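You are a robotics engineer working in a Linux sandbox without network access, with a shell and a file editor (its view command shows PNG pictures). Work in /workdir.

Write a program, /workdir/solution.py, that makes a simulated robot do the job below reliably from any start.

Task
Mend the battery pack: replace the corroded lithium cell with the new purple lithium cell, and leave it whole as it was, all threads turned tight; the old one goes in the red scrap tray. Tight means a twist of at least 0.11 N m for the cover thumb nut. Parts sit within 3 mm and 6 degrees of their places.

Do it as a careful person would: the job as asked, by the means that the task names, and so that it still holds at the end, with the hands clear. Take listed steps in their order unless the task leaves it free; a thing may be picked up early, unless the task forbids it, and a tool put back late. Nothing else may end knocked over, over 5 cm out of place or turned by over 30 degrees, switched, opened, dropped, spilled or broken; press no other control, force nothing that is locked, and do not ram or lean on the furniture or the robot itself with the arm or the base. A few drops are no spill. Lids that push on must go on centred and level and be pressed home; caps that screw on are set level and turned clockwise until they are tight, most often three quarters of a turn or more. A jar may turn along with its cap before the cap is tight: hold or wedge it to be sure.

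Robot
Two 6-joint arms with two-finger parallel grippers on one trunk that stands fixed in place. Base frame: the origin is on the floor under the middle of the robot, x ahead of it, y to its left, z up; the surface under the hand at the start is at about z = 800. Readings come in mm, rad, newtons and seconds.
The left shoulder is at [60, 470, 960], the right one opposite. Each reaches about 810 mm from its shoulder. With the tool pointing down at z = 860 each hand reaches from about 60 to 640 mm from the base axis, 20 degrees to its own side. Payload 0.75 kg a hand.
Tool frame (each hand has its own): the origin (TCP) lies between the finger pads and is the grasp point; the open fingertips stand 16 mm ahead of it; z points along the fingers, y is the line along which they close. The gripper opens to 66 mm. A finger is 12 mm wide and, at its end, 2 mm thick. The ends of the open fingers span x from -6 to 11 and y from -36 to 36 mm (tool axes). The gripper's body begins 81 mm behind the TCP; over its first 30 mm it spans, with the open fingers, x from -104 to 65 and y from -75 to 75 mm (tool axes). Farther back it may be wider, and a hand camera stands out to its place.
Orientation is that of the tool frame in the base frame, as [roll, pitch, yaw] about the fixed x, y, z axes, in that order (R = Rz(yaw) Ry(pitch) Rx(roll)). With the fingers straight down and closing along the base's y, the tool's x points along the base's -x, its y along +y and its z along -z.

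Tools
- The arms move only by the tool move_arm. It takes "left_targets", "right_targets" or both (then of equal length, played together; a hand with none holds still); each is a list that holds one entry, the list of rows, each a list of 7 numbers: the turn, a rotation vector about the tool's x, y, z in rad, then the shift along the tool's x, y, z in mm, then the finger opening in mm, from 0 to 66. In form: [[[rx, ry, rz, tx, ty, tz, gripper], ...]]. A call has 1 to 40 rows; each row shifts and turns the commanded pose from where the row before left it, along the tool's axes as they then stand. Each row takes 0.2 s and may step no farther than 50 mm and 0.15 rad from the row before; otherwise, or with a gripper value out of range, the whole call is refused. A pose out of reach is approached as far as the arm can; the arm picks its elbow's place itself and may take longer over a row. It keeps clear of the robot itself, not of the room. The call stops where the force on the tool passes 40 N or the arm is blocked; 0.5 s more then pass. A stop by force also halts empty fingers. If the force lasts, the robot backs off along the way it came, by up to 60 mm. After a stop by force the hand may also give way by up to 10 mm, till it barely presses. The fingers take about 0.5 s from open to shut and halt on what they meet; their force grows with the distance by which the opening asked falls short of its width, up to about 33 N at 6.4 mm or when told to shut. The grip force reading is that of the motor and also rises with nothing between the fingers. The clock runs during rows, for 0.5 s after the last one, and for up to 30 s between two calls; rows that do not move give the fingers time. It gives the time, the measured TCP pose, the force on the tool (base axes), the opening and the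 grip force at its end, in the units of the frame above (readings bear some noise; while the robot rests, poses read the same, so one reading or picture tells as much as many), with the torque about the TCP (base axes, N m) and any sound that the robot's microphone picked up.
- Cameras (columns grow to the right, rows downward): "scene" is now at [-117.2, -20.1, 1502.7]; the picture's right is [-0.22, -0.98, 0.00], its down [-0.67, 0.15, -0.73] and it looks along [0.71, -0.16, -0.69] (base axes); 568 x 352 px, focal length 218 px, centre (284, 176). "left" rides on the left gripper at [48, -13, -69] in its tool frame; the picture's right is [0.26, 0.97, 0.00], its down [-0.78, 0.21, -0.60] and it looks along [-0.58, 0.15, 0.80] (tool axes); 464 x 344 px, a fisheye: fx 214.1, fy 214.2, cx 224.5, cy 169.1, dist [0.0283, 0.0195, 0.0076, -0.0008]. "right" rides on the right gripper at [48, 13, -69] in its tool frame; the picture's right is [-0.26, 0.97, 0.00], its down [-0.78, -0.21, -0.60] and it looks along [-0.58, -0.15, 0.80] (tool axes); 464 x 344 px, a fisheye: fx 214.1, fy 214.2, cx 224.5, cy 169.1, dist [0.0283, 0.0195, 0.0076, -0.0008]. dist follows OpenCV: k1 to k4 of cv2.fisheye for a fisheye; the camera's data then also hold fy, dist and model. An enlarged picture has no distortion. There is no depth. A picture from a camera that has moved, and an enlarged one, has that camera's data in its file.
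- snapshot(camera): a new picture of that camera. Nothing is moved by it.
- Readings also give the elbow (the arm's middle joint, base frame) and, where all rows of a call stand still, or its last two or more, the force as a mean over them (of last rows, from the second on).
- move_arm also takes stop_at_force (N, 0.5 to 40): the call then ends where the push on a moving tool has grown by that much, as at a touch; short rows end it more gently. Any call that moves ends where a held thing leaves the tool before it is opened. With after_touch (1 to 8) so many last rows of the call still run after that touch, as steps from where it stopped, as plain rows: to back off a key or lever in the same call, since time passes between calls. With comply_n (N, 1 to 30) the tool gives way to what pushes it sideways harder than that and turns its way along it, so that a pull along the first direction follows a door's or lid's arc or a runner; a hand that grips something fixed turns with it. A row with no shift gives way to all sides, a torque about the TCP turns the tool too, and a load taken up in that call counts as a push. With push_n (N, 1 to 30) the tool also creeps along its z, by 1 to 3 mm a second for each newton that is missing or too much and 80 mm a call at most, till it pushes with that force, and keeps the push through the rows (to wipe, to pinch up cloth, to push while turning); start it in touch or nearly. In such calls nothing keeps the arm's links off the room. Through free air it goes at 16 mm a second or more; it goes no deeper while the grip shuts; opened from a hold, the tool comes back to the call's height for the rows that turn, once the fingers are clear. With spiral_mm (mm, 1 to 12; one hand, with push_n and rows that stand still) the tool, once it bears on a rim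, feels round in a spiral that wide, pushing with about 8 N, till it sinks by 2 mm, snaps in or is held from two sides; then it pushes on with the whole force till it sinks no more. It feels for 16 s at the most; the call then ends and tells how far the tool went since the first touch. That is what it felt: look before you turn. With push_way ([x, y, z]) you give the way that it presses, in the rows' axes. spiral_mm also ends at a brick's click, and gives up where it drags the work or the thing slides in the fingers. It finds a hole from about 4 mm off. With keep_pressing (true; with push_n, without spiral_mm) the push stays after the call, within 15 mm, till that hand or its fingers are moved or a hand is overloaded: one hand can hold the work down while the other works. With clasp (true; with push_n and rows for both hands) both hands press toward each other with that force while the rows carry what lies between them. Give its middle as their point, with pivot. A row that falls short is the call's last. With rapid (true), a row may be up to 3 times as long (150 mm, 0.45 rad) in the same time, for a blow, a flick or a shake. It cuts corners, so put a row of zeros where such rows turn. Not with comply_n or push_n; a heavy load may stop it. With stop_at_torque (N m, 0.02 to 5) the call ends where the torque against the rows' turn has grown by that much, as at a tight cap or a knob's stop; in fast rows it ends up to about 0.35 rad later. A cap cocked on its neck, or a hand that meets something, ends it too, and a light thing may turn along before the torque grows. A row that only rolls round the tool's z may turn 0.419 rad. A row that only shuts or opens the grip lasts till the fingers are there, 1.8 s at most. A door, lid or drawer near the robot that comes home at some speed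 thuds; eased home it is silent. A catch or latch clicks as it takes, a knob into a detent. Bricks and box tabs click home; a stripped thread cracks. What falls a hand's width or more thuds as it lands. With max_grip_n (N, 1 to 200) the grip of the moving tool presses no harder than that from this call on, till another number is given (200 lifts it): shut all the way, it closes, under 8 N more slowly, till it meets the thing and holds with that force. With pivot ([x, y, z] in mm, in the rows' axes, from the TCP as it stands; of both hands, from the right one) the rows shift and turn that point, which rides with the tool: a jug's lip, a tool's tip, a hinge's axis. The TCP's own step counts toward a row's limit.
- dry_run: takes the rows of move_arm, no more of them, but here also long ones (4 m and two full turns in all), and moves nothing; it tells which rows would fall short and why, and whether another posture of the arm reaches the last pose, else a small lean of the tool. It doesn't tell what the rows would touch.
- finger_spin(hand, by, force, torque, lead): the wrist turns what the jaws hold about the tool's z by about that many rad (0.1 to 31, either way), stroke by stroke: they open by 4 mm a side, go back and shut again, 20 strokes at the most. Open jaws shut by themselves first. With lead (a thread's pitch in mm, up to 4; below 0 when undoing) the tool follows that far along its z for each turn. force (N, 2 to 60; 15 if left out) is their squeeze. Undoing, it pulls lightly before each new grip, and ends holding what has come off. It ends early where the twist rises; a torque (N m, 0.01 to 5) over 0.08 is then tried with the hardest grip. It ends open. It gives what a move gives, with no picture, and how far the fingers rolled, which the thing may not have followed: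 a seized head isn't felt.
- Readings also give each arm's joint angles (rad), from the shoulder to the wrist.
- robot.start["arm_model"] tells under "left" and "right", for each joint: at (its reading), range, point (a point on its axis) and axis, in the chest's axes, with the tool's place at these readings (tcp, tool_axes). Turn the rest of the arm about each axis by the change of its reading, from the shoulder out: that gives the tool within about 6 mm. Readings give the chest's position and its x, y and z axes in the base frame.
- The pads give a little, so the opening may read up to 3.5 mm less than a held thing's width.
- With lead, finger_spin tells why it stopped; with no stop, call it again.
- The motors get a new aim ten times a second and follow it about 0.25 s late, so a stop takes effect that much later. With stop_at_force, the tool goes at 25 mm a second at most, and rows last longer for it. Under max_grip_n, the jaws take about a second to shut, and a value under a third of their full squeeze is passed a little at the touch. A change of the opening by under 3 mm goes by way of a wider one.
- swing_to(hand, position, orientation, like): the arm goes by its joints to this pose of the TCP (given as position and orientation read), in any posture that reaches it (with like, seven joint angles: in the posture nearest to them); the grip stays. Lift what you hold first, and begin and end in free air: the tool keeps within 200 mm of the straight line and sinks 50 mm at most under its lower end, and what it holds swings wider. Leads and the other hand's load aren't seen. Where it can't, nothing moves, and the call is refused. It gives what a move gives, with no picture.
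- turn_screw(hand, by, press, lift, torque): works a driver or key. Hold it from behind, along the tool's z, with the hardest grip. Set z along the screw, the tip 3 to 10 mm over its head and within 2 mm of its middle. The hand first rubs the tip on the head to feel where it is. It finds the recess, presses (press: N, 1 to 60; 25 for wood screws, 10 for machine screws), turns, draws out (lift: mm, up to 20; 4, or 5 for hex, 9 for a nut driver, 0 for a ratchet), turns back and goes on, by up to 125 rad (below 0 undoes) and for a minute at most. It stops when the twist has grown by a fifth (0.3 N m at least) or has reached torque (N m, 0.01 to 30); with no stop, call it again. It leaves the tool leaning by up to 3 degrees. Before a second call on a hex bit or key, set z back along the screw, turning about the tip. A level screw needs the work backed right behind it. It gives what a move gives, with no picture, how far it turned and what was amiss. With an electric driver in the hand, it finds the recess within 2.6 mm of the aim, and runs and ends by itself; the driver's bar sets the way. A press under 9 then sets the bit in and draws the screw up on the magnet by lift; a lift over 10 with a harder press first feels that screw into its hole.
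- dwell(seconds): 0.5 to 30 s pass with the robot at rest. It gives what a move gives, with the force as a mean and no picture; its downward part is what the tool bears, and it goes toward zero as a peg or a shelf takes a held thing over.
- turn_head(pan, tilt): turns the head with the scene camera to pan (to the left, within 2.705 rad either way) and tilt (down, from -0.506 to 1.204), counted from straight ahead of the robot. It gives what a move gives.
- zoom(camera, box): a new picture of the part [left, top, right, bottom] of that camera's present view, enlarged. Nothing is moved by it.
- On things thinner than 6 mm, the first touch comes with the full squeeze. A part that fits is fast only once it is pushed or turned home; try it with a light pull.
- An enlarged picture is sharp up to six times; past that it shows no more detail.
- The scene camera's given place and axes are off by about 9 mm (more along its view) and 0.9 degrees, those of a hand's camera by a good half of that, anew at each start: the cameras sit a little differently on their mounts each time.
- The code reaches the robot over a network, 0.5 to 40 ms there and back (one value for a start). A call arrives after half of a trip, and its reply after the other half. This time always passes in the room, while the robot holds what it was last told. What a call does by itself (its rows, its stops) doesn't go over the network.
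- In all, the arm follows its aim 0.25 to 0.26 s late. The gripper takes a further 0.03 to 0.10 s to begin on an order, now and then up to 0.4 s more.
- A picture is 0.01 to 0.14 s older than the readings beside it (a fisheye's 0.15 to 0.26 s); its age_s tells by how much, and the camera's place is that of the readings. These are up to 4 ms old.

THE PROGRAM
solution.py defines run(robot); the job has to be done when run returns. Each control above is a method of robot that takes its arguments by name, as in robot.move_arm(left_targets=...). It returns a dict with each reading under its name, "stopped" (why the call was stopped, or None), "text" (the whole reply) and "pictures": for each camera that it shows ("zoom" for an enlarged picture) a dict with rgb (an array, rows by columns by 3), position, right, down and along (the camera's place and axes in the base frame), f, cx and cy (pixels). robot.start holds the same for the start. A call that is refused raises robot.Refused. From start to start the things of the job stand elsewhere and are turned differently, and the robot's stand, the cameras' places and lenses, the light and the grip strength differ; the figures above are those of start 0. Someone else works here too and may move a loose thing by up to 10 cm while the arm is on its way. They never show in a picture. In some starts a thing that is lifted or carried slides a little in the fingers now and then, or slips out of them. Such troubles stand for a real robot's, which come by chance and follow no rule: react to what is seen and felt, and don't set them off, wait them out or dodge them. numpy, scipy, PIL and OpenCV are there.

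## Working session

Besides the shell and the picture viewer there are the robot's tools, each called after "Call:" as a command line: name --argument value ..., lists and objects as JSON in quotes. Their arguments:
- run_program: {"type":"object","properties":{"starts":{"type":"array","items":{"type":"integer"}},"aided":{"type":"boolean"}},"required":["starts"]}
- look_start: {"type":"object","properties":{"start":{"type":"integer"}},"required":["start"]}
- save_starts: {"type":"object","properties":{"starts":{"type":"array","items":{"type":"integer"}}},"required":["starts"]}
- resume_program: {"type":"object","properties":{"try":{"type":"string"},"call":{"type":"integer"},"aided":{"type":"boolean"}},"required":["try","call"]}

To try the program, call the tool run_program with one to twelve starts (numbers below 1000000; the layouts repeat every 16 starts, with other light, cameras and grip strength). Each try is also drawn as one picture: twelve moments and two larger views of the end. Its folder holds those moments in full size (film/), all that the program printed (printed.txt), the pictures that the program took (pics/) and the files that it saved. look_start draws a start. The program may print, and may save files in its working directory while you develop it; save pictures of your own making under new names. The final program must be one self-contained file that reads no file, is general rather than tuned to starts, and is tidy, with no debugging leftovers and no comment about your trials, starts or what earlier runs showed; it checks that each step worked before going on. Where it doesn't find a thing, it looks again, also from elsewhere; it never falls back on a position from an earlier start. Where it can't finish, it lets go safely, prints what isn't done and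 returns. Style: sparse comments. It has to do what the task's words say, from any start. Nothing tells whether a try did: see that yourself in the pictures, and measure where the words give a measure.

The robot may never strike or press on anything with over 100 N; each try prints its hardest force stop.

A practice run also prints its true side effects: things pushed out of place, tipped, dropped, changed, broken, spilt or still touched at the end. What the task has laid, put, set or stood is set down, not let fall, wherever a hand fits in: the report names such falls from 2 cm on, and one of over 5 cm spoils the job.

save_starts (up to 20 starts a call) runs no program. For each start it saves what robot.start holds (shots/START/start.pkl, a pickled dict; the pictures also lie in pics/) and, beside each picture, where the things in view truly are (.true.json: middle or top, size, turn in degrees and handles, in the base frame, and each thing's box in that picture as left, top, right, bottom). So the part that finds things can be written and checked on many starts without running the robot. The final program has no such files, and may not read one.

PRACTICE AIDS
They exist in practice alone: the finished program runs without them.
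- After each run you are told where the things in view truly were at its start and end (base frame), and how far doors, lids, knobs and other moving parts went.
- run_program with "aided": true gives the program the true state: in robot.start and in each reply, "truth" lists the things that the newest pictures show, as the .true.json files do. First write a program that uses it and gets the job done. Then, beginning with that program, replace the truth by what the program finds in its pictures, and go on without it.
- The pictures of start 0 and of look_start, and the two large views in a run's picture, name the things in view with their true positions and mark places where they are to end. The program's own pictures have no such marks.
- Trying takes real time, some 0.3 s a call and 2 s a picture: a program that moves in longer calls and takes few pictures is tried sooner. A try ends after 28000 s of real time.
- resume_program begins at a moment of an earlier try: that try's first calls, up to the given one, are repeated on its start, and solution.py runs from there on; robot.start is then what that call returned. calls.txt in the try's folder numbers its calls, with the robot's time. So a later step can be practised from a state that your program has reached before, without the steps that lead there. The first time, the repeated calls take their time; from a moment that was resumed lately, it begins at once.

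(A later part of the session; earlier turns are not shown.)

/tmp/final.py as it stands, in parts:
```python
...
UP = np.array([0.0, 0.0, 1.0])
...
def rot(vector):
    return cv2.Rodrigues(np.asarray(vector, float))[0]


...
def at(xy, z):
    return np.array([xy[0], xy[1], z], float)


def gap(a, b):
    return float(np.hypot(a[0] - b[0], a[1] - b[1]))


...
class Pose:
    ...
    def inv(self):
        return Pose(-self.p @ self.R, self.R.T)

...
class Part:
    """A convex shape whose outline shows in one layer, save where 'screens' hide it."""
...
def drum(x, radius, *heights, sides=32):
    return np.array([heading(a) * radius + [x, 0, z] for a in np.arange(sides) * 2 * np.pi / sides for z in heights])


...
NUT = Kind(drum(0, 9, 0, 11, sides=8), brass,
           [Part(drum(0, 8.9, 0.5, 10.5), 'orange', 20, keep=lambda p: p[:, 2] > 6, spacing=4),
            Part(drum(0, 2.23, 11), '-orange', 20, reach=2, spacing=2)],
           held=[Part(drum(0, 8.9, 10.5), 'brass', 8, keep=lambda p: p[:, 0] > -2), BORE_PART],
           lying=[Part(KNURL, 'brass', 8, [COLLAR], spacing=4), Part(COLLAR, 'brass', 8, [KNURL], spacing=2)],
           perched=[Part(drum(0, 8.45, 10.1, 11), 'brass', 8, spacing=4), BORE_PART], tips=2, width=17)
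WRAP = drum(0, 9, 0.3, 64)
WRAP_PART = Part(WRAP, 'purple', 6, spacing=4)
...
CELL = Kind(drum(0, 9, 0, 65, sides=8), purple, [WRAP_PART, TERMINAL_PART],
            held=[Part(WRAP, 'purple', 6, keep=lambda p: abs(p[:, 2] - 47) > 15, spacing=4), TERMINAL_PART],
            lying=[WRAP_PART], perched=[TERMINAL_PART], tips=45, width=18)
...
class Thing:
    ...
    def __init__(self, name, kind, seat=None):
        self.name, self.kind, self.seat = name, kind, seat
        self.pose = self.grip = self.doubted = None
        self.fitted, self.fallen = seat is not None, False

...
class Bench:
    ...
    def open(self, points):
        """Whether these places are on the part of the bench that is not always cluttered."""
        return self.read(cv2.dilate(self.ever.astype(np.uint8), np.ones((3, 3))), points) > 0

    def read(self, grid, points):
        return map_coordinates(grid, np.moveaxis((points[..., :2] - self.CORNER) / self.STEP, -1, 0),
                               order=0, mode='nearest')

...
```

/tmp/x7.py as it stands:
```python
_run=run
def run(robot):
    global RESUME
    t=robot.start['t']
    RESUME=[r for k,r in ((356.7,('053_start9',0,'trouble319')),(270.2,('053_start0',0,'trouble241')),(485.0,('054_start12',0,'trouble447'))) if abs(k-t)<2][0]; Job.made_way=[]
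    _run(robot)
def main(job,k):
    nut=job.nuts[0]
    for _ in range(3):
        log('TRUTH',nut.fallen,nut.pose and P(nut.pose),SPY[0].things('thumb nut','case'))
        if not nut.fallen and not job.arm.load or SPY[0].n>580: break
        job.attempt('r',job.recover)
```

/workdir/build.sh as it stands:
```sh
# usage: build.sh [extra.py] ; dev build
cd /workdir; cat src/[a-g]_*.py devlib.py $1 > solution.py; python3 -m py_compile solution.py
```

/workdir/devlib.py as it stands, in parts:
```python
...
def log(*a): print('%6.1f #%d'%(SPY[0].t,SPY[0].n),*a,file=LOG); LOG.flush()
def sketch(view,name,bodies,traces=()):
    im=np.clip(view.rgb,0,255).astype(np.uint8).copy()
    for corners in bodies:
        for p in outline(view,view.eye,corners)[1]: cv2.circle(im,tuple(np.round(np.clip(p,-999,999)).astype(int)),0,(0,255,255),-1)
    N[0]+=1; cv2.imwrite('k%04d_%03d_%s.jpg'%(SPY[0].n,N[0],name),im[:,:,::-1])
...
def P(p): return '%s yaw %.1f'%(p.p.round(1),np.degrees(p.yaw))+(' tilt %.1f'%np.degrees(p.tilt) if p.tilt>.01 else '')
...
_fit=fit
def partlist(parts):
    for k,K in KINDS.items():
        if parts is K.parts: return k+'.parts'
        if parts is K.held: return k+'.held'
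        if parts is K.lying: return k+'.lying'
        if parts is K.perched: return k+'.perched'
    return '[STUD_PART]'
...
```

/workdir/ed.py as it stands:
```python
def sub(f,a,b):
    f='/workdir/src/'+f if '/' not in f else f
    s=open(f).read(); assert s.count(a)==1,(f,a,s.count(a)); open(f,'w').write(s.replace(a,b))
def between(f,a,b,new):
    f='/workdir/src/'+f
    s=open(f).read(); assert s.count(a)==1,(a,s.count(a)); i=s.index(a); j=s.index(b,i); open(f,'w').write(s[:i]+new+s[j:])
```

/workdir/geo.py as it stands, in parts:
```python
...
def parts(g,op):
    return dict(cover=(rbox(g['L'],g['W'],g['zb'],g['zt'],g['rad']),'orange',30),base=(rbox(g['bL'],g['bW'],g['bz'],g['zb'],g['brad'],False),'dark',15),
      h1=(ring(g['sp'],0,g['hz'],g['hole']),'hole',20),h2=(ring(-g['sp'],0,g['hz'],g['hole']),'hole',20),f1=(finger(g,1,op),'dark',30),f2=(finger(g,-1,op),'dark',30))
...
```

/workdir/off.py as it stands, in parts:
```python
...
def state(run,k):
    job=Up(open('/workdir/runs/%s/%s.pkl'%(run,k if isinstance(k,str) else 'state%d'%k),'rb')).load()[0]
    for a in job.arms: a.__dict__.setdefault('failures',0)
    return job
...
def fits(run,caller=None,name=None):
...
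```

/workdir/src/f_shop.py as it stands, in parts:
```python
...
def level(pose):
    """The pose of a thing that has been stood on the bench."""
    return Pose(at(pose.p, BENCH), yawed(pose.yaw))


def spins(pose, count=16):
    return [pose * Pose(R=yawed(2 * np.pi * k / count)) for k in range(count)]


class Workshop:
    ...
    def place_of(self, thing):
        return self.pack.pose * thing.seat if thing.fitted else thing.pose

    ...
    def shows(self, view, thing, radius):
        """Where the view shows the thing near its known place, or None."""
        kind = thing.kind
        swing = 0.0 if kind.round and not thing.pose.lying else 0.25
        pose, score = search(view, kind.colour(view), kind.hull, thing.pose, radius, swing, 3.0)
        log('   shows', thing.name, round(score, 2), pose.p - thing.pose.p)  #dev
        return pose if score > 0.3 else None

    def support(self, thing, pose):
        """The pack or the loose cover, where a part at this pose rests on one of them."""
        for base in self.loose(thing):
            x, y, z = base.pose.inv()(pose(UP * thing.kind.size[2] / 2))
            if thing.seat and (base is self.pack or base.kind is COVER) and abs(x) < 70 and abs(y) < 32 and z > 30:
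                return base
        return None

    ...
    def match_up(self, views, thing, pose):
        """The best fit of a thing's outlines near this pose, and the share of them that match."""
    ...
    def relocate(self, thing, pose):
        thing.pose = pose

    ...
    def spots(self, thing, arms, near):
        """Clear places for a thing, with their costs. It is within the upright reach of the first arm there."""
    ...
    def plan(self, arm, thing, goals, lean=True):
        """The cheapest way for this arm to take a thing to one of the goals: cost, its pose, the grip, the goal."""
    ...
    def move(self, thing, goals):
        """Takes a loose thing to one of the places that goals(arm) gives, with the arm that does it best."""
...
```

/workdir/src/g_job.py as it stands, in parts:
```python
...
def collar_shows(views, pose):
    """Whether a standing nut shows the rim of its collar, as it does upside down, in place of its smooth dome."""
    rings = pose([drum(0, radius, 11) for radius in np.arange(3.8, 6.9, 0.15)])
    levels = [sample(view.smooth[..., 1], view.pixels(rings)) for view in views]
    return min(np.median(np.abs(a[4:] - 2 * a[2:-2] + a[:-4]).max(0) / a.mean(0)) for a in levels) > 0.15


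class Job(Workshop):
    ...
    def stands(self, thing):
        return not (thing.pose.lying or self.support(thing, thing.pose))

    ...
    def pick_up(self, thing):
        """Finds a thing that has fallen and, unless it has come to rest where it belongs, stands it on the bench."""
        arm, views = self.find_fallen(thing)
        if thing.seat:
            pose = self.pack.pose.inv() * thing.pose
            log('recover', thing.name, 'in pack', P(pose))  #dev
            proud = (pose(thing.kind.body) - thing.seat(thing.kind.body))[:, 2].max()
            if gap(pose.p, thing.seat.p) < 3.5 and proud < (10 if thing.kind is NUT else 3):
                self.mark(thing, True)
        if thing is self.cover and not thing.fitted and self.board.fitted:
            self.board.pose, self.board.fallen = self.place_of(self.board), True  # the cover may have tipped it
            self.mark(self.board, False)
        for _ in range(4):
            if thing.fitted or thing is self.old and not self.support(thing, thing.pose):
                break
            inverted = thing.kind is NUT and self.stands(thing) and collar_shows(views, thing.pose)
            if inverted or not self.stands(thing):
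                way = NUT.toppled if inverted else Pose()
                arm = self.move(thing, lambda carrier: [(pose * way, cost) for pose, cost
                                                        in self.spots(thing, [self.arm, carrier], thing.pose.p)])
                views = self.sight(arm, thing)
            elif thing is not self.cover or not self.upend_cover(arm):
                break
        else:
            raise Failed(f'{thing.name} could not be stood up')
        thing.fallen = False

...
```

View /tmp/m.png

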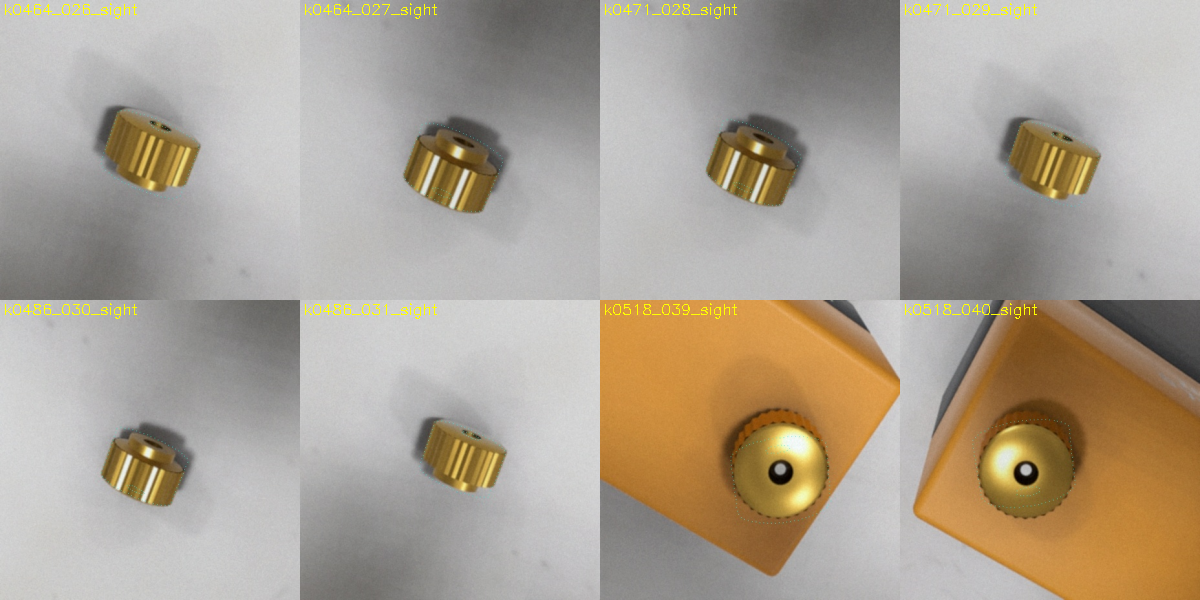

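```bash
cd /workdir && cat > /tmp/c2.py <<'E'
exec(open('/workdir/off.py').read())
for run in ['056_start9','053_start2','054_start0','054_start12','053_start0']:
    best={}
    for r in fits(run,['sight'],['NUT.lying']):
        if r.n not in best or r.share>best[r.n].share: best[r.n]=r
    for n,r in best.items():
        if r.share<.45: continue
        pose=r.result; out=[]
        for reaches in ((7,3.5,2,1.2),(2.5,1.8,1.2,1.2)):
            middle=Pose(pose(UP*7)); res=[]
            for turn in spins(middle,12):
                p=turn*middle.inv()*pose
                spread=np.array([[5,5,2],[.003,.003,.1]])@p.R**2
                res.append(_fit(r.views,NUT.lying,p,spread.ravel(),reaches,about=UP*5.5))
            k=int(np.argmax([f[1] for f in res])); ax=res[k][0].R[:,2]
            out.append('k%d %.2f (flip %.2f) axis %.0f'%(k,res[k][1],res[(k+6)%12][1],np.degrees(np.arctan2(ax[1],ax[0]))))
        ax=pose.R[:,2]
        print(run,n,pose.p.round(),'%.2f axis %.0f'%(r.share,np.degrees(np.arctan2(ax[1],ax[0]))),*out,sep=' | ')
E
time python3 /tmp/c2.py 2>&1 | tail -40
```

```text
056_start9 | 450 | [332. 103. 812.] | 0.56 axis -150 | k0 0.52 (flip 0.38) axis -151 | k0 0.59 (flip 0.39) axis -150
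056_start9 | 464 | [333. 104. 809.] | 0.63 axis -151 | k0 0.62 (flip 0.41) axis -151 | k0 0.62 (flip 0.42) axis -151
056_start9 | 471 | [333. 104. 809.] | 0.61 axis -152 | k0 0.60 (flip 0.40) axis -152 | k0 0.60 (flip 0.43) axis -152
056_start9 | 486 | [333. 103. 809.] | 0.61 axis -151 | k0 0.60 (flip 0.40) axis -151 | k0 0.60 (flip 0.40) axis -151
056_start9 | 503 | [332. 104. 809.] | 0.61 axis -151 | k0 0.59 (flip 0.43) axis -151 | k0 0.59 (flip 0.42) axis -151
056_start9 | 518 | [302. 280. 900.] | 0.63 axis -106 | k6 0.64 (flip 0.63) axis 72 | k6 0.64 (flip 0.63) axis 72
056_start9 | 570 | [354. 334. 900.] | 0.66 axis 93 | k6 0.66 (flip 0.65) axis -90 | k6 0.65 (flip 0.64) axis -90
056_start9 | 577 | [352. 334. 900.] | 0.66 axis 81 | k0 0.65 (flip 0.64) axis 83 | k0 0.66 (flip 0.65) axis 82
053_start2 | 174 | [459. 266. 810.] | 0.67 axis -30 | k0 0.66 (flip 0.44) axis -30 | k0 0.68 (flip 0.42) axis -30
053_start2 | 184 | [459. 266. 809.] | 0.76 axis -28 | k0 0.77 (flip 0.48) axis -28 | k0 0.76 (flip 0.37) axis -28
053_start2 | 191 | [458. 266. 809.] | 0.71 axis -30 | k0 0.71 (flip 0.46) axis -29 | k0 0.72 (flip 0.30) axis -29
053_start2 | 225 | [517. 295. 809.] | 0.63 axis 135 | k0 0.63 (flip 0.40) axis 135 | k0 0.63 (flip 0.36) axis 135
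053_start2 | 233 | [517. 295. 809.] | 0.66 axis 136 | k0 0.65 (flip 0.40) axis 136 | k0 0.65 (flip 0.41) axis 136
053_start2 | 373 | [556. 288. 809.] | 0.64 axis -50 | k0 0.63 (flip 0.42) axis -50 | k0 0.62 (flip 0.43) axis -50
053_start2 | 383 | [556. 288. 809.] | 0.65 axis -50 | k0 0.64 (flip 0.41) axis -50 | k0 0.64 (flip 0.42) axis -50
053_start2 | 390 | [556. 288. 809.] | 0.64 axis -50 | k0 0.63 (flip 0.41) axis -50 | k0 0.63 (flip 0.42) axis -50
053_start2 | 423 | [534. 294. 809.] | 0.64 axis 135 | k0 0.64 (flip 0.39) axis 135 | k0 0.63 (flip 0.39) axis 135
053_start2 | 431 | [534. 294. 810.] | 0.63 axis 134 | k0 0.63 (flip 0.37) axis 134 | k0 0.61 (flip 0.34) axis 134
054_start0 | 181 | [331.  86. 898.] | 0.64 axis 45 | k6 0.65 (flip 0.63) axis -133 | k6 0.64 (flip 0.62) axis -133
054_start0 | 189 | [332.  85. 898.] | 0.64 axis 57 | k0 0.63 (flip 0.62) axis 57 | k0 0.64 (flip 0.63) axis 57
054_start0 | 203 | [340.  97. 898.] | 0.62 axis -123 | k0 0.63 (flip 0.62) axis -123 | k0 0.63 (flip 0.63) axis -123
054_start0 | 210 | [338.  98. 898.] | 0.63 axis -110 | k0 0.63 (flip 0.62) axis -113 | k0 0.62 (flip 0.61) axis -112
054_start0 | 289 | [341. 118. 899.] | 0.62 axis 58 | k0 0.61 (flip 0.61) axis 59 | k0 0.62 (flip 0.61) axis 57
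054_start0 | 296 | [342. 117. 898.] | 0.64 axis 61 | k0 0.63 (flip 0.63) axis 64 | k0 0.64 (flip 0.62) axis 64
054_start0 | 310 | [344. 116. 898.] | 0.64 axis 78 | k0 0.64 (flip 0.63) axis 74 | k0 0.63 (flip 0.62) axis 76
054_start0 | 317 | [343. 117. 899.] | 0.63 axis 73 | k5 0.63 (flip 0.62) axis -132 | k5 0.63 (flip 0.60) axis -134
054_start0 | 335 | [343. 117. 898.] | 0.63 axis 68 | k0 0.64 (flip 0.61) axis 67 | k0 0.64 (flip 0.62) axis 68
054_start0 | 342 | [343. 117. 898.] | 0.63 axis 67 | k0 0.63 (flip 0.61) axis 67 | k0 0.63 (flip 0.61) axis 67
054_start12 | 425 | [343. 361. 899.] | 0.65 axis -94 | k0 0.64 (flip 0.64) axis -95 | k0 0.65 (flip 0.64) axis -94
054_start12 | 433 | [333. 337. 901.] | 0.81 axis -68 | k10 0.81 (flip 0.44) axis -128 | k10 0.81 (flip 0.42) axis -127
053_start0 | 267 | [223. 210. 805.] | 0.61 axis -127 | k6 0.60 (flip 0.58) axis 52 | k6 0.59 (flip 0.58) axis 52
053_start0 | 390 | [317.  64. 896.] | 0.61 axis 36 | k1 0.61 (flip 0.60) axis 62 | k7 0.61 (flip 0.61) axis -117
real	1m9.653s
user	1m8.511s
sys	0m1.806s
```

```bash
cd /workdir && python3 - <<'E'
exec(open('ed.py').read())
between('f_shop.py','            if kind is NUT and pose.lying:\n','                if kind is CELL and pose.lying:\n','''            least = 0.62
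            if kind is NUT and pose.lying:
                middle = Pose(pose(UP * NUT.size[2] / 2))
                fits = [self.match_up(views, thing, turn * middle.inv() * pose) for turn in spins(middle, 12)]
                least = max(0.55, np.median([share for _, share in fits]) + 0.15)  # a standing nut fits any turn
            pose, share = max(fits, key=lambda f: f[1])
            log('sight', arm.hand, thing.name, P(pose), 'share', np.array([f[1] for f in fits]), 'moved', pose.p - thing.pose.p)  #dev
            for v in views: sketch(v, 'sight', [pose(p.corners) for p in kind.parts])  #dev
            twins = [self.place_of(other) for other in self.things if other.kind is kind and other.fitted]
            found = share > least and all(gap(twin.p, pose.p) > 10 for twin in twins)
            self.relocate(thing, pose if found else last)
            if found:
''')
E
grep -n "def sight" -A32 src/f_shop.py; sed -n 299p runs/053_start0/calls.txt; sed -i "s/(270.2,('053_start0',0,'trouble241'))/(329.3,('053_start0',0,'trouble299'))/" /tmp/x7.py; sh build.sh /tmp/x7.py; python3 final.py /tmp/final.py
```

```text
195:    def sight(self, arm, thing):
196-        """Measures a thing's pose with the hand's camera, looking for it if need be; gives the views."""
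197-        kind, last = thing.kind, thing.pose
198-        seat = [self.pack.pose * thing.seat] if thing.fallen and thing.seat else []
199-        for guess in chain([pose for pose in seat if gap(pose.p, last.p) < 30], [last], self.scout(thing, last)):
200-            self.relocate(thing, guess)
201-            views = self.both_sides(arm, thing.middle, None if kind.round else guess.yaw, guess(kind.body))
202-            poses = [guess] + [self.shows(view, thing, 24) for view in views]
203-            fits = [self.match_up(views, thing, pose) for pose in poses if pose]
204-            pose, share = max(fits, key=lambda f: f[1])
205-            if share < 0.8 and not kind.round:
206-                fits += [self.match_up(views, thing, pose * Pose([x, 0, 0])) for x in (-24, -12, 12, 24)]
207-            least = 0.62
208-            if kind is NUT and pose.lying:
209-                middle = Pose(pose(UP * NUT.size[2] / 2))
210-                fits = [self.match_up(views, thing, turn * middle.inv() * pose) for turn in spins(middle, 12)]
211-                least = max(0.55, np.median([share for _, share in fits]) + 0.15)  # a standing nut fits any turn
212-            pose, share = max(fits, key=lambda f: f[1])
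213-            log('sight', arm.hand, thing.name, P(pose), 'share', np.array([f[1] for f in fits]), 'moved', pose.p - thing.pose.p)  #dev
214-            for v in views: sketch(v, 'sight', [pose(p.corners) for p in kind.parts])  #dev
215-            twins = [self.place_of(other) for other in self.things if other.kind is kind and other.fitted]
216-            found = share > least and all(gap(twin.p, pose.p) > 10 for twin in twins)
217-            self.relocate(thing, pose if found else last)
218-            if found:
219-                if kind is CELL and pose.lying:
220-                    self.find_plus(arm, thing)
221-                return views
222-        raise Failed(f'{thing.name} was not found')
223-
224-    def find_plus(self, arm, cell):
225-        """Takes for the top of a lying cell the end where the wrap reaches round the rim."""
226-        axis, shares = cell.pose.R[:, 2], []
227-        for height, way in ((1, -1), (63, 1)):
299 329.3 s move_arm
once numpy
once __call__
once __mul__
undefined set() 1881 lines
```

Call:
resume_program --try "053_start0" --call 299 --aided true

```text
start 0: the program ran to its end; ended at 435 s after 71 calls; force stops 0; side effects: none; picture: runs/058_start0/film.png
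truly, at the start (base frame, mm): battery case middle [356.0, 79.0, 849.0], turned -86.0 degrees; purple lithium cell middle [330.0, -83.0, 832.0], turned 130.0 degrees; orange battery cover middle [356.0, 79.0, 865.0], turned -86.0 degrees; cover thumb nut middle [353.0, 125.0, 894.0], turned -86.0 degrees; cover thumb nut middle [360.0, 32.0, 894.0], turned -86.0 degrees; red scrap tray top [421.0, -153.0, 804.0], turned -9.0 degrees; red scrap tray middle [421.0, -153.0, 812.0], turned -9.0 degrees; steel parts dish middle [570.0, -100.0, 821.0], turned -90.0 degrees; parts scale tare button middle [524.0, 75.0, 819.0], slid to -0.0 (shut 0.0, open 2.0); purple spare board middle [495.0, 295.0, 804.0], turned -113.0 degrees; parts scale middle [610.0, 130.0, 809.0], turned -90.0 degrees; pliers middle [581.0, 229.0, 807.0], turned 2.0 degrees; silver rechargeable cell middle [540.0, 330.0, 807.0], turned 169.0 degrees; blue rechargeable cell middle [570.0, 330.0, 807.0], turned 174.0 degrees
truly, at the end (base frame, mm): battery case middle [353.0, 80.0, 849.0], turned -89.0 degrees; purple lithium cell middle [330.0, -83.0, 832.0], turned 130.0 degrees; orange battery cover middle [353.0, 80.0, 865.0], turned -89.0 degrees; cover thumb nut middle [353.0, 127.0, 894.0], turned -89.0 degrees; cover thumb nut middle [276.0, 141.0, 805.0], turned -175.0 degrees; red scrap tray top [421.0, -153.0, 804.0], turned -9.0 degrees; parts scale tare button middle [524.0, 75.0, 819.0], slid to -0.0 (shut 0.0, open 2.0); purple spare board middle [495.0, 295.0, 804.0], turned -113.0 degrees; pliers middle [581.0, 229.0, 807.0], turned 2.0 degrees; silver rechargeable cell middle [540.0, 330.0, 807.0], turned 169.0 degrees; parts scale middle [610.0, 130.0, 809.0], turned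 -90.0 degrees; red scrap tray middle [421.0, -153.0, 812.0], turned -9.0 degrees; blue rechargeable cell middle [570.0, 330.0, 807.0], turned 174.0 degrees; green rechargeable cell middle [600.0, 330.0, 807.0], turned 180.0 degrees; steel parts dish middle [570.0, -100.0, 821.0], turned -90.0 degrees; flux pen middle [604.0, 387.0, 807.0], turned -97.0 degrees
truly, parts that move: parts scale tare button slides from 0 (shut) to 2 (open) mm: -0 at the start, -0 to -0 on the way, -0 at the end
resumed: neither hand can move thumb nut 1
r: neither hand can move thumb nut 1
r: neither hand can move thumb nut 1
r: thumb nut 1 is not where it was
```

```bash
cd /workdir; for d in runs/058*; do echo $d; grep -a "TRUTH\|TROUBLE\|DROP\| put \|regard\| move \| grasp \|NOTE\|confirm\|Error\|sight" $d/log.txt | cut -c1-230; done
```

```text
runs/058_start0
 345.2 #313 sight left thumb nut 1 [304.6  91.6 800. ] yaw -79.0 share [0.] moved [0. 0. 0.]
 358.6 #328 sight left thumb nut 1 [268.7 138.3 796.6] yaw -86.5 share [0.9 0.9 0.9] moved [ 0.06  1.19 -2.65]
 358.6 #328 move thumb nut 1 [ 845.23 1366.37]
 358.6 #328 TROUBLE resumed neither hand can move thumb nut 1 
 358.6 #328 TRUTH True [268.7 138.3 796.6] yaw -86.5 [('tery case', [353.0, 80.0, 849.0], -89.0, 0), ('thumb nut', [353.0, 127.0, 894.0], -89.0, 0), ('thumb nut', [276.0, 141.0, 805.0], -175.0, 180)]
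 377.1 #338 sight left thumb nut 1 [268.9 138.3 796.4] yaw -81.6 share [0.9 0.9 0.9] moved [ 0.22  0.03 -0.17]
 377.1 #338 move thumb nut 1 [ 430.61 1333.34]
 377.1 #338 TROUBLE r neither hand can move thumb nut 1 
 377.1 #338 TRUTH True [268.9 138.3 796.4] yaw -81.6 [('tery case', [353.0, 80.0, 849.0], -89.0, 0), ('thumb nut', [353.0, 127.0, 894.0], -89.0, 0), ('thumb nut', [276.0, 141.0, 805.0], -175.0, 180)]
 394.5 #348 sight left thumb nut 1 [269.  138.5 795.5] yaw -92.5 share [0.88 0.88 0.88] moved [ 0.06  0.16 -0.9 ]
 394.5 #348 move thumb nut 1 [ 415.19 1350.48]
 394.5 #348 TROUBLE r neither hand can move thumb nut 1 
 394.5 #348 TRUTH True [269.  138.5 795.5] yaw -92.5 [('tery case', [353.0, 80.0, 849.0], -89.0, 0), ('thumb nut', [353.0, 127.0, 894.0], -89.0, 0), ('thumb nut', [276.0, 141.0, 805.0], -175.0, 180)]
 411.9 #358 sight left thumb nut 1 [268.8 138.4 797.1] yaw -89.4 share [0.9 0.9 0.9] moved [-0.11 -0.12  1.56]
 411.9 #358 move thumb nut 1 [ 370.72 1319.22]
 420.4 #365 sight left thumb nut 1 [268.7 138.4 797.1] yaw -85.3 share [0.9 0.9 0.9] moved [-0.14  0.01 -0.05]
 434.6 #370 confirm thumb nut 1 0.68 [ 1.28 -6.63 -0.14]
 434.6 #370 TROUBLE r thumb nut 1 is not where it was 
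```

```bash
cd /workdir && cat > /tmp/c3.py <<'E'
exec(open('/workdir/off.py').read())
job=state('053_start0','trouble299'); arm=job.arm; nut=job.nuts[0]; arm.load=None; nut.grip=None
UN=[Part(drum(0, 8.9, 0.5, 7.6), 'orange', 20, keep=lambda p: p[:, 2] > 4, spacing=4),NUT.parts[1]]
for r in fits('058_start0',['sight','confirm'],['NUT.parts']):
    if r.share>.6:
        p,s=_fit(r.views,UN,Pose(at(r.pose.p,800),r.pose.R),r.spread); print(r.n,r.caller,r.result.p,round(r.share,2),p.p,round(s,2))
for xy in ([268.8,138.4],[330,260],[450,250],[400,-10]):
  nut.pose=Pose(at(xy,800))
  for a in (1.2,1.3,1.4,1.57):
    way=Pose([0,0,9*np.sin(a)],rot([0,a,0]))
    c,s,g,goal=job.plan(arm,nut,[(p*way,c) for p,c in job.spots(nut,[arm,arm],nut.pose.p)])
    print(xy,a,round(c),g and (round(np.pi-(s*g).tilt,2),round(np.pi-(goal*g).tilt,2),goal.p))
E
time python3 /tmp/c3.py 2>&1 | tail -40
```

```text
328 sight [268.67 138.31 796.62] 0.9 [268.69 138.31 798.1 ] 1.0
328 sight [268.67 138.31 796.62] 0.9 [268.69 138.31 798.1 ] 1.0
328 sight [268.67 138.31 796.62] 0.9 [268.69 138.31 798.1 ] 1.0
338 sight [268.89 138.33 796.45] 0.9 [268.89 138.33 797.96] 1.0
338 sight [268.89 138.33 796.45] 0.9 [268.89 138.33 797.96] 1.0
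338 sight [268.89 138.33 796.45] 0.9 [268.89 138.33 797.96] 1.0
348 sight [268.95 138.5  795.55] 0.88 [268.96 138.49 797.92] 1.0
348 sight [268.95 138.5  795.55] 0.88 [268.96 138.49 797.92] 1.0
348 sight [268.95 138.5  795.55] 0.88 [268.96 138.49 797.92] 1.0
358 sight [268.85 138.37 797.1 ] 0.9 [268.84 138.38 798.38] 1.0
358 sight [268.85 138.37 797.1 ] 0.9 [268.84 138.38 798.38] 1.0
358 sight [268.85 138.37 797.1 ] 0.9 [268.84 138.38 798.38] 1.0
365 sight [268.71 138.38 797.05] 0.9 [268.7  138.38 798.47] 1.0
365 sight [268.71 138.38 797.05] 0.9 [268.7  138.38 798.47] 1.0
365 sight [268.71 138.38 797.05] 0.9 [268.7  138.38 798.47] 1.0
370 confirm [269.98 131.75 796.91] 0.68 [270.79 140.05 800.95] 0.77
370 confirm [269.93 131.91 797.03] 0.65 [270.79 140.05 800.95] 0.77
[268.8, 138.4] 1.2 259 (0.8, 0.4, array([292.  , 228.  , 808.39]))
[268.8, 138.4] 1.3 261 (0.8, 0.5, array([292.  , 228.  , 808.67]))
[268.8, 138.4] 1.4 265 (0.8, 0.6, array([280.  , 272.  , 808.87]))
[268.8, 138.4] 1.57 318 (0.8, 0.77, array([292., 228., 809.]))
[330, 260] 1.2 64 (0.55, 0.65, array([328.  , 260.  , 808.39]))
[330, 260] 1.3 67 (0.55, 0.75, array([328.  , 260.  , 808.67]))
[330, 260] 1.4 168 (0.8, 0.6, array([328.  , 260.  , 808.87]))
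[330, 260] 1.57 219 (0.8, 0.77, array([328., 260., 809.]))
[450, 250] 1.2 82 (0.55, 0.65, array([404.  , 276.  , 808.39]))
[450, 250] 1.3 85 (0.55, 0.75, array([404.  , 276.  , 808.67]))
[450, 250] 1.4 191 (0.8, 0.6, array([404.  , 276.  , 808.87]))
[450, 250] 1.57 243 (0.8, 0.77, array([404., 276., 809.]))
[400, -10] 1.2 516 (0.55, 0.65, array([412.  , 224.  , 808.39]))
[400, -10] 1.3 520 (0.55, 0.75, array([412.  , 224.  , 808.67]))
[400, -10] 1.4 679 (0.55, 0.85, array([412.  , 224.  , 808.87]))
[400, -10] 1.57 954 (0.55, 1.02, array([412., 224., 809.]))
real	0m23.404s
user	0m23.369s
sys	0m0.164s
```

```bash
cd /workdir && python3 - <<'E'
exec(open('ed.py').read())
sub('c_shapes.py',"WRAP = drum(","COLLAR_UP = [Part(drum(0, 8.9, 0.5, 7), 'orange', 20, keep=lambda p: p[:, 2] > 4, spacing=4), NUT.parts[1]]\nWRAP = drum(")
sub('c_shapes.py',"self.fitted, self.fallen = seat is not None, False","self.fitted, self.fallen, self.inverted = seat is not None, False, False")
sub('f_shop.py',"""        kind = thing.kind
        return kind.lying if pose.lying else kind.perched if self.support(thing, pose) else kind.parts
""","""        kind = thing.kind
        standing = COLLAR_UP if thing.inverted else kind.parts
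        return kind.lying if pose.lying else kind.perched if self.support(thing, pose) else standing
""")
between('g_job.py',"        for _ in range(4):\n            if thing.fitted or thing is self.old","                arm = self.move(thing, lambda carrier: [(pose * way","""        for _ in range(5):
            if thing.fitted or thing is self.old and not self.support(thing, thing.pose):
                break
            thing.inverted = thing.kind is NUT and self.stands(thing) and collar_shows(views, thing.pose)
            if thing.inverted or not self.stands(thing):
                way = Pose()
                if thing.inverted:  # it is tipped on to its side first
                    thing.pose, way = level(thing.pose), Pose(UP * 8.7, rot([0, 1.3, 0]))
""")
sub('devlib.py',"def partlist(parts):\n","def partlist(parts):\n    if parts is COLLAR_UP: return 'COLLAR_UP'\n")
E
sed -i 's/Job.made_way=\[\]/Job.made_way=[]; Thing.inverted=False/' /tmp/x7.py; sh build.sh /tmp/x7.py; python3 final.py /tmp/final.py; grep -n "def pick_up" -A30 src/g_job.py | tail -18
```

```text
once numpy
once __call__
once __mul__
undefined set() 1885 lines
536-            if thing.fitted or thing is self.old and not self.support(thing, thing.pose):
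537-                break
538-            thing.inverted = thing.kind is NUT and self.stands(thing) and collar_shows(views, thing.pose)
539-            if thing.inverted or not self.stands(thing):
540-                way = Pose()
541-                if thing.inverted:  # it is tipped on to its side first
542-                    thing.pose, way = level(thing.pose), Pose(UP * 8.7, rot([0, 1.3, 0]))
543-                arm = self.move(thing, lambda carrier: [(pose * way, cost) for pose, cost
544-                                                        in self.spots(thing, [self.arm, carrier], thing.pose.p)])
545-                views = self.sight(arm, thing)
546-            elif thing is not self.cover or not self.upend_cover(arm):
547-                break
548-        else:
549-            raise Failed(f'{thing.name} could not be stood up')
550-        thing.fallen = False
551-
552-    def stand_down(self, arm):
553-        """Stands the load on the bench. If it is caught on something, it is lowered till that bears it."""Traceback (most recent call last):
  File "<stdin>", line 19, in <module>
  File "<string>", line 3, in sub
FileNotFoundError: [Errno 2] No such file or directory: '/workdir/src/devlib.py'
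```

Call:
resume_program --try "053_start0" --call 299 --aided true

```text
start 0: the program ran to its end; ended at 474 s after 113 calls; force stops 0; side effects: none; picture: runs/059_start0/film.png
truly, at the start (base frame, mm): battery case middle [356.0, 79.0, 849.0], turned -86.0 degrees; purple lithium cell middle [330.0, -83.0, 832.0], turned 130.0 degrees; orange battery cover middle [356.0, 79.0, 865.0], turned -86.0 degrees; cover thumb nut middle [353.0, 125.0, 894.0], turned -86.0 degrees; cover thumb nut middle [360.0, 32.0, 894.0], turned -86.0 degrees; red scrap tray top [421.0, -153.0, 804.0], turned -9.0 degrees; red scrap tray middle [421.0, -153.0, 812.0], turned -9.0 degrees; steel parts dish middle [570.0, -100.0, 821.0], turned -90.0 degrees; parts scale tare button middle [524.0, 75.0, 819.0], slid to -0.0 (shut 0.0, open 2.0); purple spare board middle [495.0, 295.0, 804.0], turned -113.0 degrees; parts scale middle [610.0, 130.0, 809.0], turned -90.0 degrees; pliers middle [581.0, 229.0, 807.0], turned 2.0 degrees; silver rechargeable cell middle [540.0, 330.0, 807.0], turned 169.0 degrees; blue rechargeable cell middle [570.0, 330.0, 807.0], turned 174.0 degrees
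truly, at the end (base frame, mm): battery case middle [353.0, 80.0, 849.0], turned -89.0 degrees; purple lithium cell middle [330.0, -83.0, 832.0], turned 130.0 degrees; orange battery cover middle [353.0, 80.0, 865.0], turned -89.0 degrees; cover thumb nut middle [353.0, 127.0, 894.0], turned -89.0 degrees; cover thumb nut middle [306.0, 231.0, 805.0], turned -88.0 degrees; red scrap tray top [421.0, -153.0, 804.0], turned -9.0 degrees; purple spare board middle [495.0, 295.0, 804.0], turned -113.0 degrees; silver rechargeable cell middle [540.0, 330.0, 807.0], turned 169.0 degrees; parts scale tare button middle [524.0, 75.0, 819.0], slid to -0.0 (shut 0.0, open 2.0); pliers middle [581.0, 229.0, 807.0], turned 2.0 degrees; blue rechargeable cell middle [570.0, 330.0, 807.0], turned 174.0 degrees; green rechargeable cell middle [600.0, 330.0, 807.0], turned 180.0 degrees; parts scale middle [610.0, 130.0, 809.0], turned -90.0 degrees; circuit board with a cold joint middle [550.0, 470.0, 806.0], turned -84.0 degrees; flux pen middle [604.0, 387.0, 807.0], turned -97.0 degrees; red scrap tray middle [421.0, -153.0, 812.0], turned -9.0 degrees
truly, parts that move: parts scale tare button slides from 0 (shut) to 2 (open) mm: -0 at the start, -0 to -0 on the way, -0 at the end; top drawer unit drawer slides from 0 (shut) to 455 (open) mm: 0 at the start, 0 to 0 on the way, 0 at the end
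resumed: neither hand can move thumb nut 1
```

```bash
cd /workdir; for d in runs/059*; do echo $d; grep -a "TRUTH\|TROUBLE\|DROP\| put \|regard\| move \| grasp \|NOTE\|confirm\|Error\|sight" $d/log.txt | cut -c1-230; done
```

```text
runs/059_start0
 345.1 #313 sight left thumb nut 1 [304.6  91.6 800. ] yaw -79.0 share [0.] moved [0. 0. 0.]
 358.5 #328 sight left thumb nut 1 [268.6 138.4 796.8] yaw -85.4 share [0.92 0.92 0.92] moved [ 0.03  0.87 -2.32]
 358.5 #328 move thumb nut 1 [457.89 837.14]
 358.5 #328 TROUBLE resumed neither hand can move thumb nut 1 
 358.5 #328 TRUTH True [268.6 138.4 800. ] yaw -85.4 [('tery case', [353.0, 80.0, 849.0], -89.0, 0), ('thumb nut', [353.0, 127.0, 894.0], -89.0, 0), ('thumb nut', [276.0, 141.0, 805.0], -175.0, 180)]
 375.1 #338 sight left thumb nut 1 [268.8 138.3 798.7] yaw -84.7 share [1. 1. 1.] moved [ 0.12 -0.07 -1.29]
 375.1 #338 move thumb nut 1 [267.28 800.44]
 383.9 #345 sight left thumb nut 1 [268.9 138.6 798.4] yaw -87.5 share [1. 1. 1.] moved [ 0.13  0.29 -1.61]
 396.0 #349 confirm thumb nut 1 0.77 [0.83 1.78 3.33]
 398.7 #352 grasp thumb nut 1 miss [-0.2   0.41 -0.8 ] q [ 0.83  0.25  2.28  1.14  0.38 -1.74] lean 0.55
 408.5 #359 regard thumb nut 1 share 0.84 [ 5.01  1.24 -1.37] [-0.01  5.32 -0.06] grip [ 2.58  1.24 24.14]
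 413.5 #364 put thumb nut 1 [280.  224.  808.7] yaw 22.5 tilt 74.5 z -6 F -5 12 height -6.4
 425.4 #375 sight left thumb nut 1 [295.6 228.5 806.3] yaw -140.4 tilt 75.1 share [0.4  0.33 0.2  0.22 0.31 0.39 0.66 0.68 0.31 0.33 0.2  0.2 ] moved [14.33  1.18 -2.35]
 425.4 #375 move thumb nut 1 [31.5  inf]
 434.2 #382 sight left thumb nut 1 [295.4 228.6 806.7] yaw -139.7 tilt 75.2 share [0.68 0.32 0.25 0.34 0.23 0.26 0.35 0.31 0.22 0.31 0.35 0.35] moved [-0.23  0.05  0.31]
 447.0 #386 confirm thumb nut 1 0.77 [-0.06  0.48  1.73]
 451.2 #391 grasp thumb nut 1 miss [-0.17  0.23  0.62] q [ 0.97  0.19  2.26 -0.44  0.6  -1.41] lean 0.27
 459.6 #398 regard thumb nut 1 share 0.31 [-0.48 -0.08  0.08] [-0.53 11.32  0.08] grip [ 6.75 -0.08 12.77]
 462.2 #401 put thumb nut 1 [296. 228. 805.] yaw -157.5 tilt 34.4 z -1 F 2 20 height 1.9
 473.8 #412 sight left thumb nut 1 [299.9 229.1 799. ] yaw -157.1 share [1. 1. 1.] moved [ 1.84  0.8  -5.99]
 473.8 #412 TRUTH False [299.9 229.1 799. ] yaw -157.1 [('tery case', [353.0, 80.0, 849.0], -89.0, 0), ('thumb nut', [353.0, 127.0, 894.0], -89.0, 0), ('thumb nut', [306.0, 231.0, 805.0], -88.0, 0)]
```

```bash
cd /workdir && cp -r src old/src_059 && python3 final.py && python3 -m py_compile solution.py && grep -n "#" solution.py | grep -v -- "-----" ; grep -n "log(\|sketch(\|checkpoint\|open(\|truth\|last_fit\|traceback" solution.py; awk 'length>120' solution.py | wc -l; wc -l solution.py; tail -42 solution.py; cp solution.py old/final_060.py
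```

```text
once numpy
once __call__
once __mul__
undefined set() 1885 lines
893:    # finding
1071:                least = max(0.55, np.median([share for _, share in fits]) + 0.15)  # a standing nut fits any turn
1109:    # planning
1186:    # moving
1391:    # the nuts
1568:                arm.sink(arm.joints(beside(COVER_TOP - 8)))  # pressing it on the cover levels it
1580:    # cover, board and cells
1732:    # trouble
1805:            self.board.pose, self.board.fallen = self.place_of(self.board), True  # the cover may have tipped it
1813:                if thing.inverted:  # it is tipped on to its side first
834:    def open(self, points):
0
1885 solution.py
        """Stands down what a hand still holds, and lifts the hands clear."""
        for arm in self.arms:
            thing = arm.load
            if thing and arm.opening > thing.kind.width - 5:
                self.stand_down(arm)
            elif thing:
                thing.pose, thing.fallen = level(arm.pose * thing.grip), True
                arm.load = thing.grip = None
            if arm.pose.p[2] < BENCH + 130:
                arm.press(0)
                arm.jaws(min(66.0, max(arm.opening + 12, 30.0)))
                arm.lift(BENCH + 130 - arm.pose.p[2], 10)

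    def attempt(self, name, action):
        """Runs an action; tells whether it worked."""
        try:
            action()
        except Exception as trouble:
            print(f'{name}: {trouble}')
            return False
        return True

    def recover(self):
        self.let_go()
        for thing in self.things:
            if thing.fallen:
                self.pick_up(thing)

    def do(self):
        steps = self.steps()
        for k, (name, action) in enumerate(steps):
            if not any((not tries or self.attempt(name, self.recover)) and self.attempt(name, action)
                       for tries in range(6)):
                if any(self.attempt('letting go', self.let_go) for _ in range(3)):
                    self.attempt('parking', self.survey)
                print('not done:', ', '.join(name for name, _ in steps[k:]))
                return
        print('done')


def run(robot):
    Job(robot).do()
```

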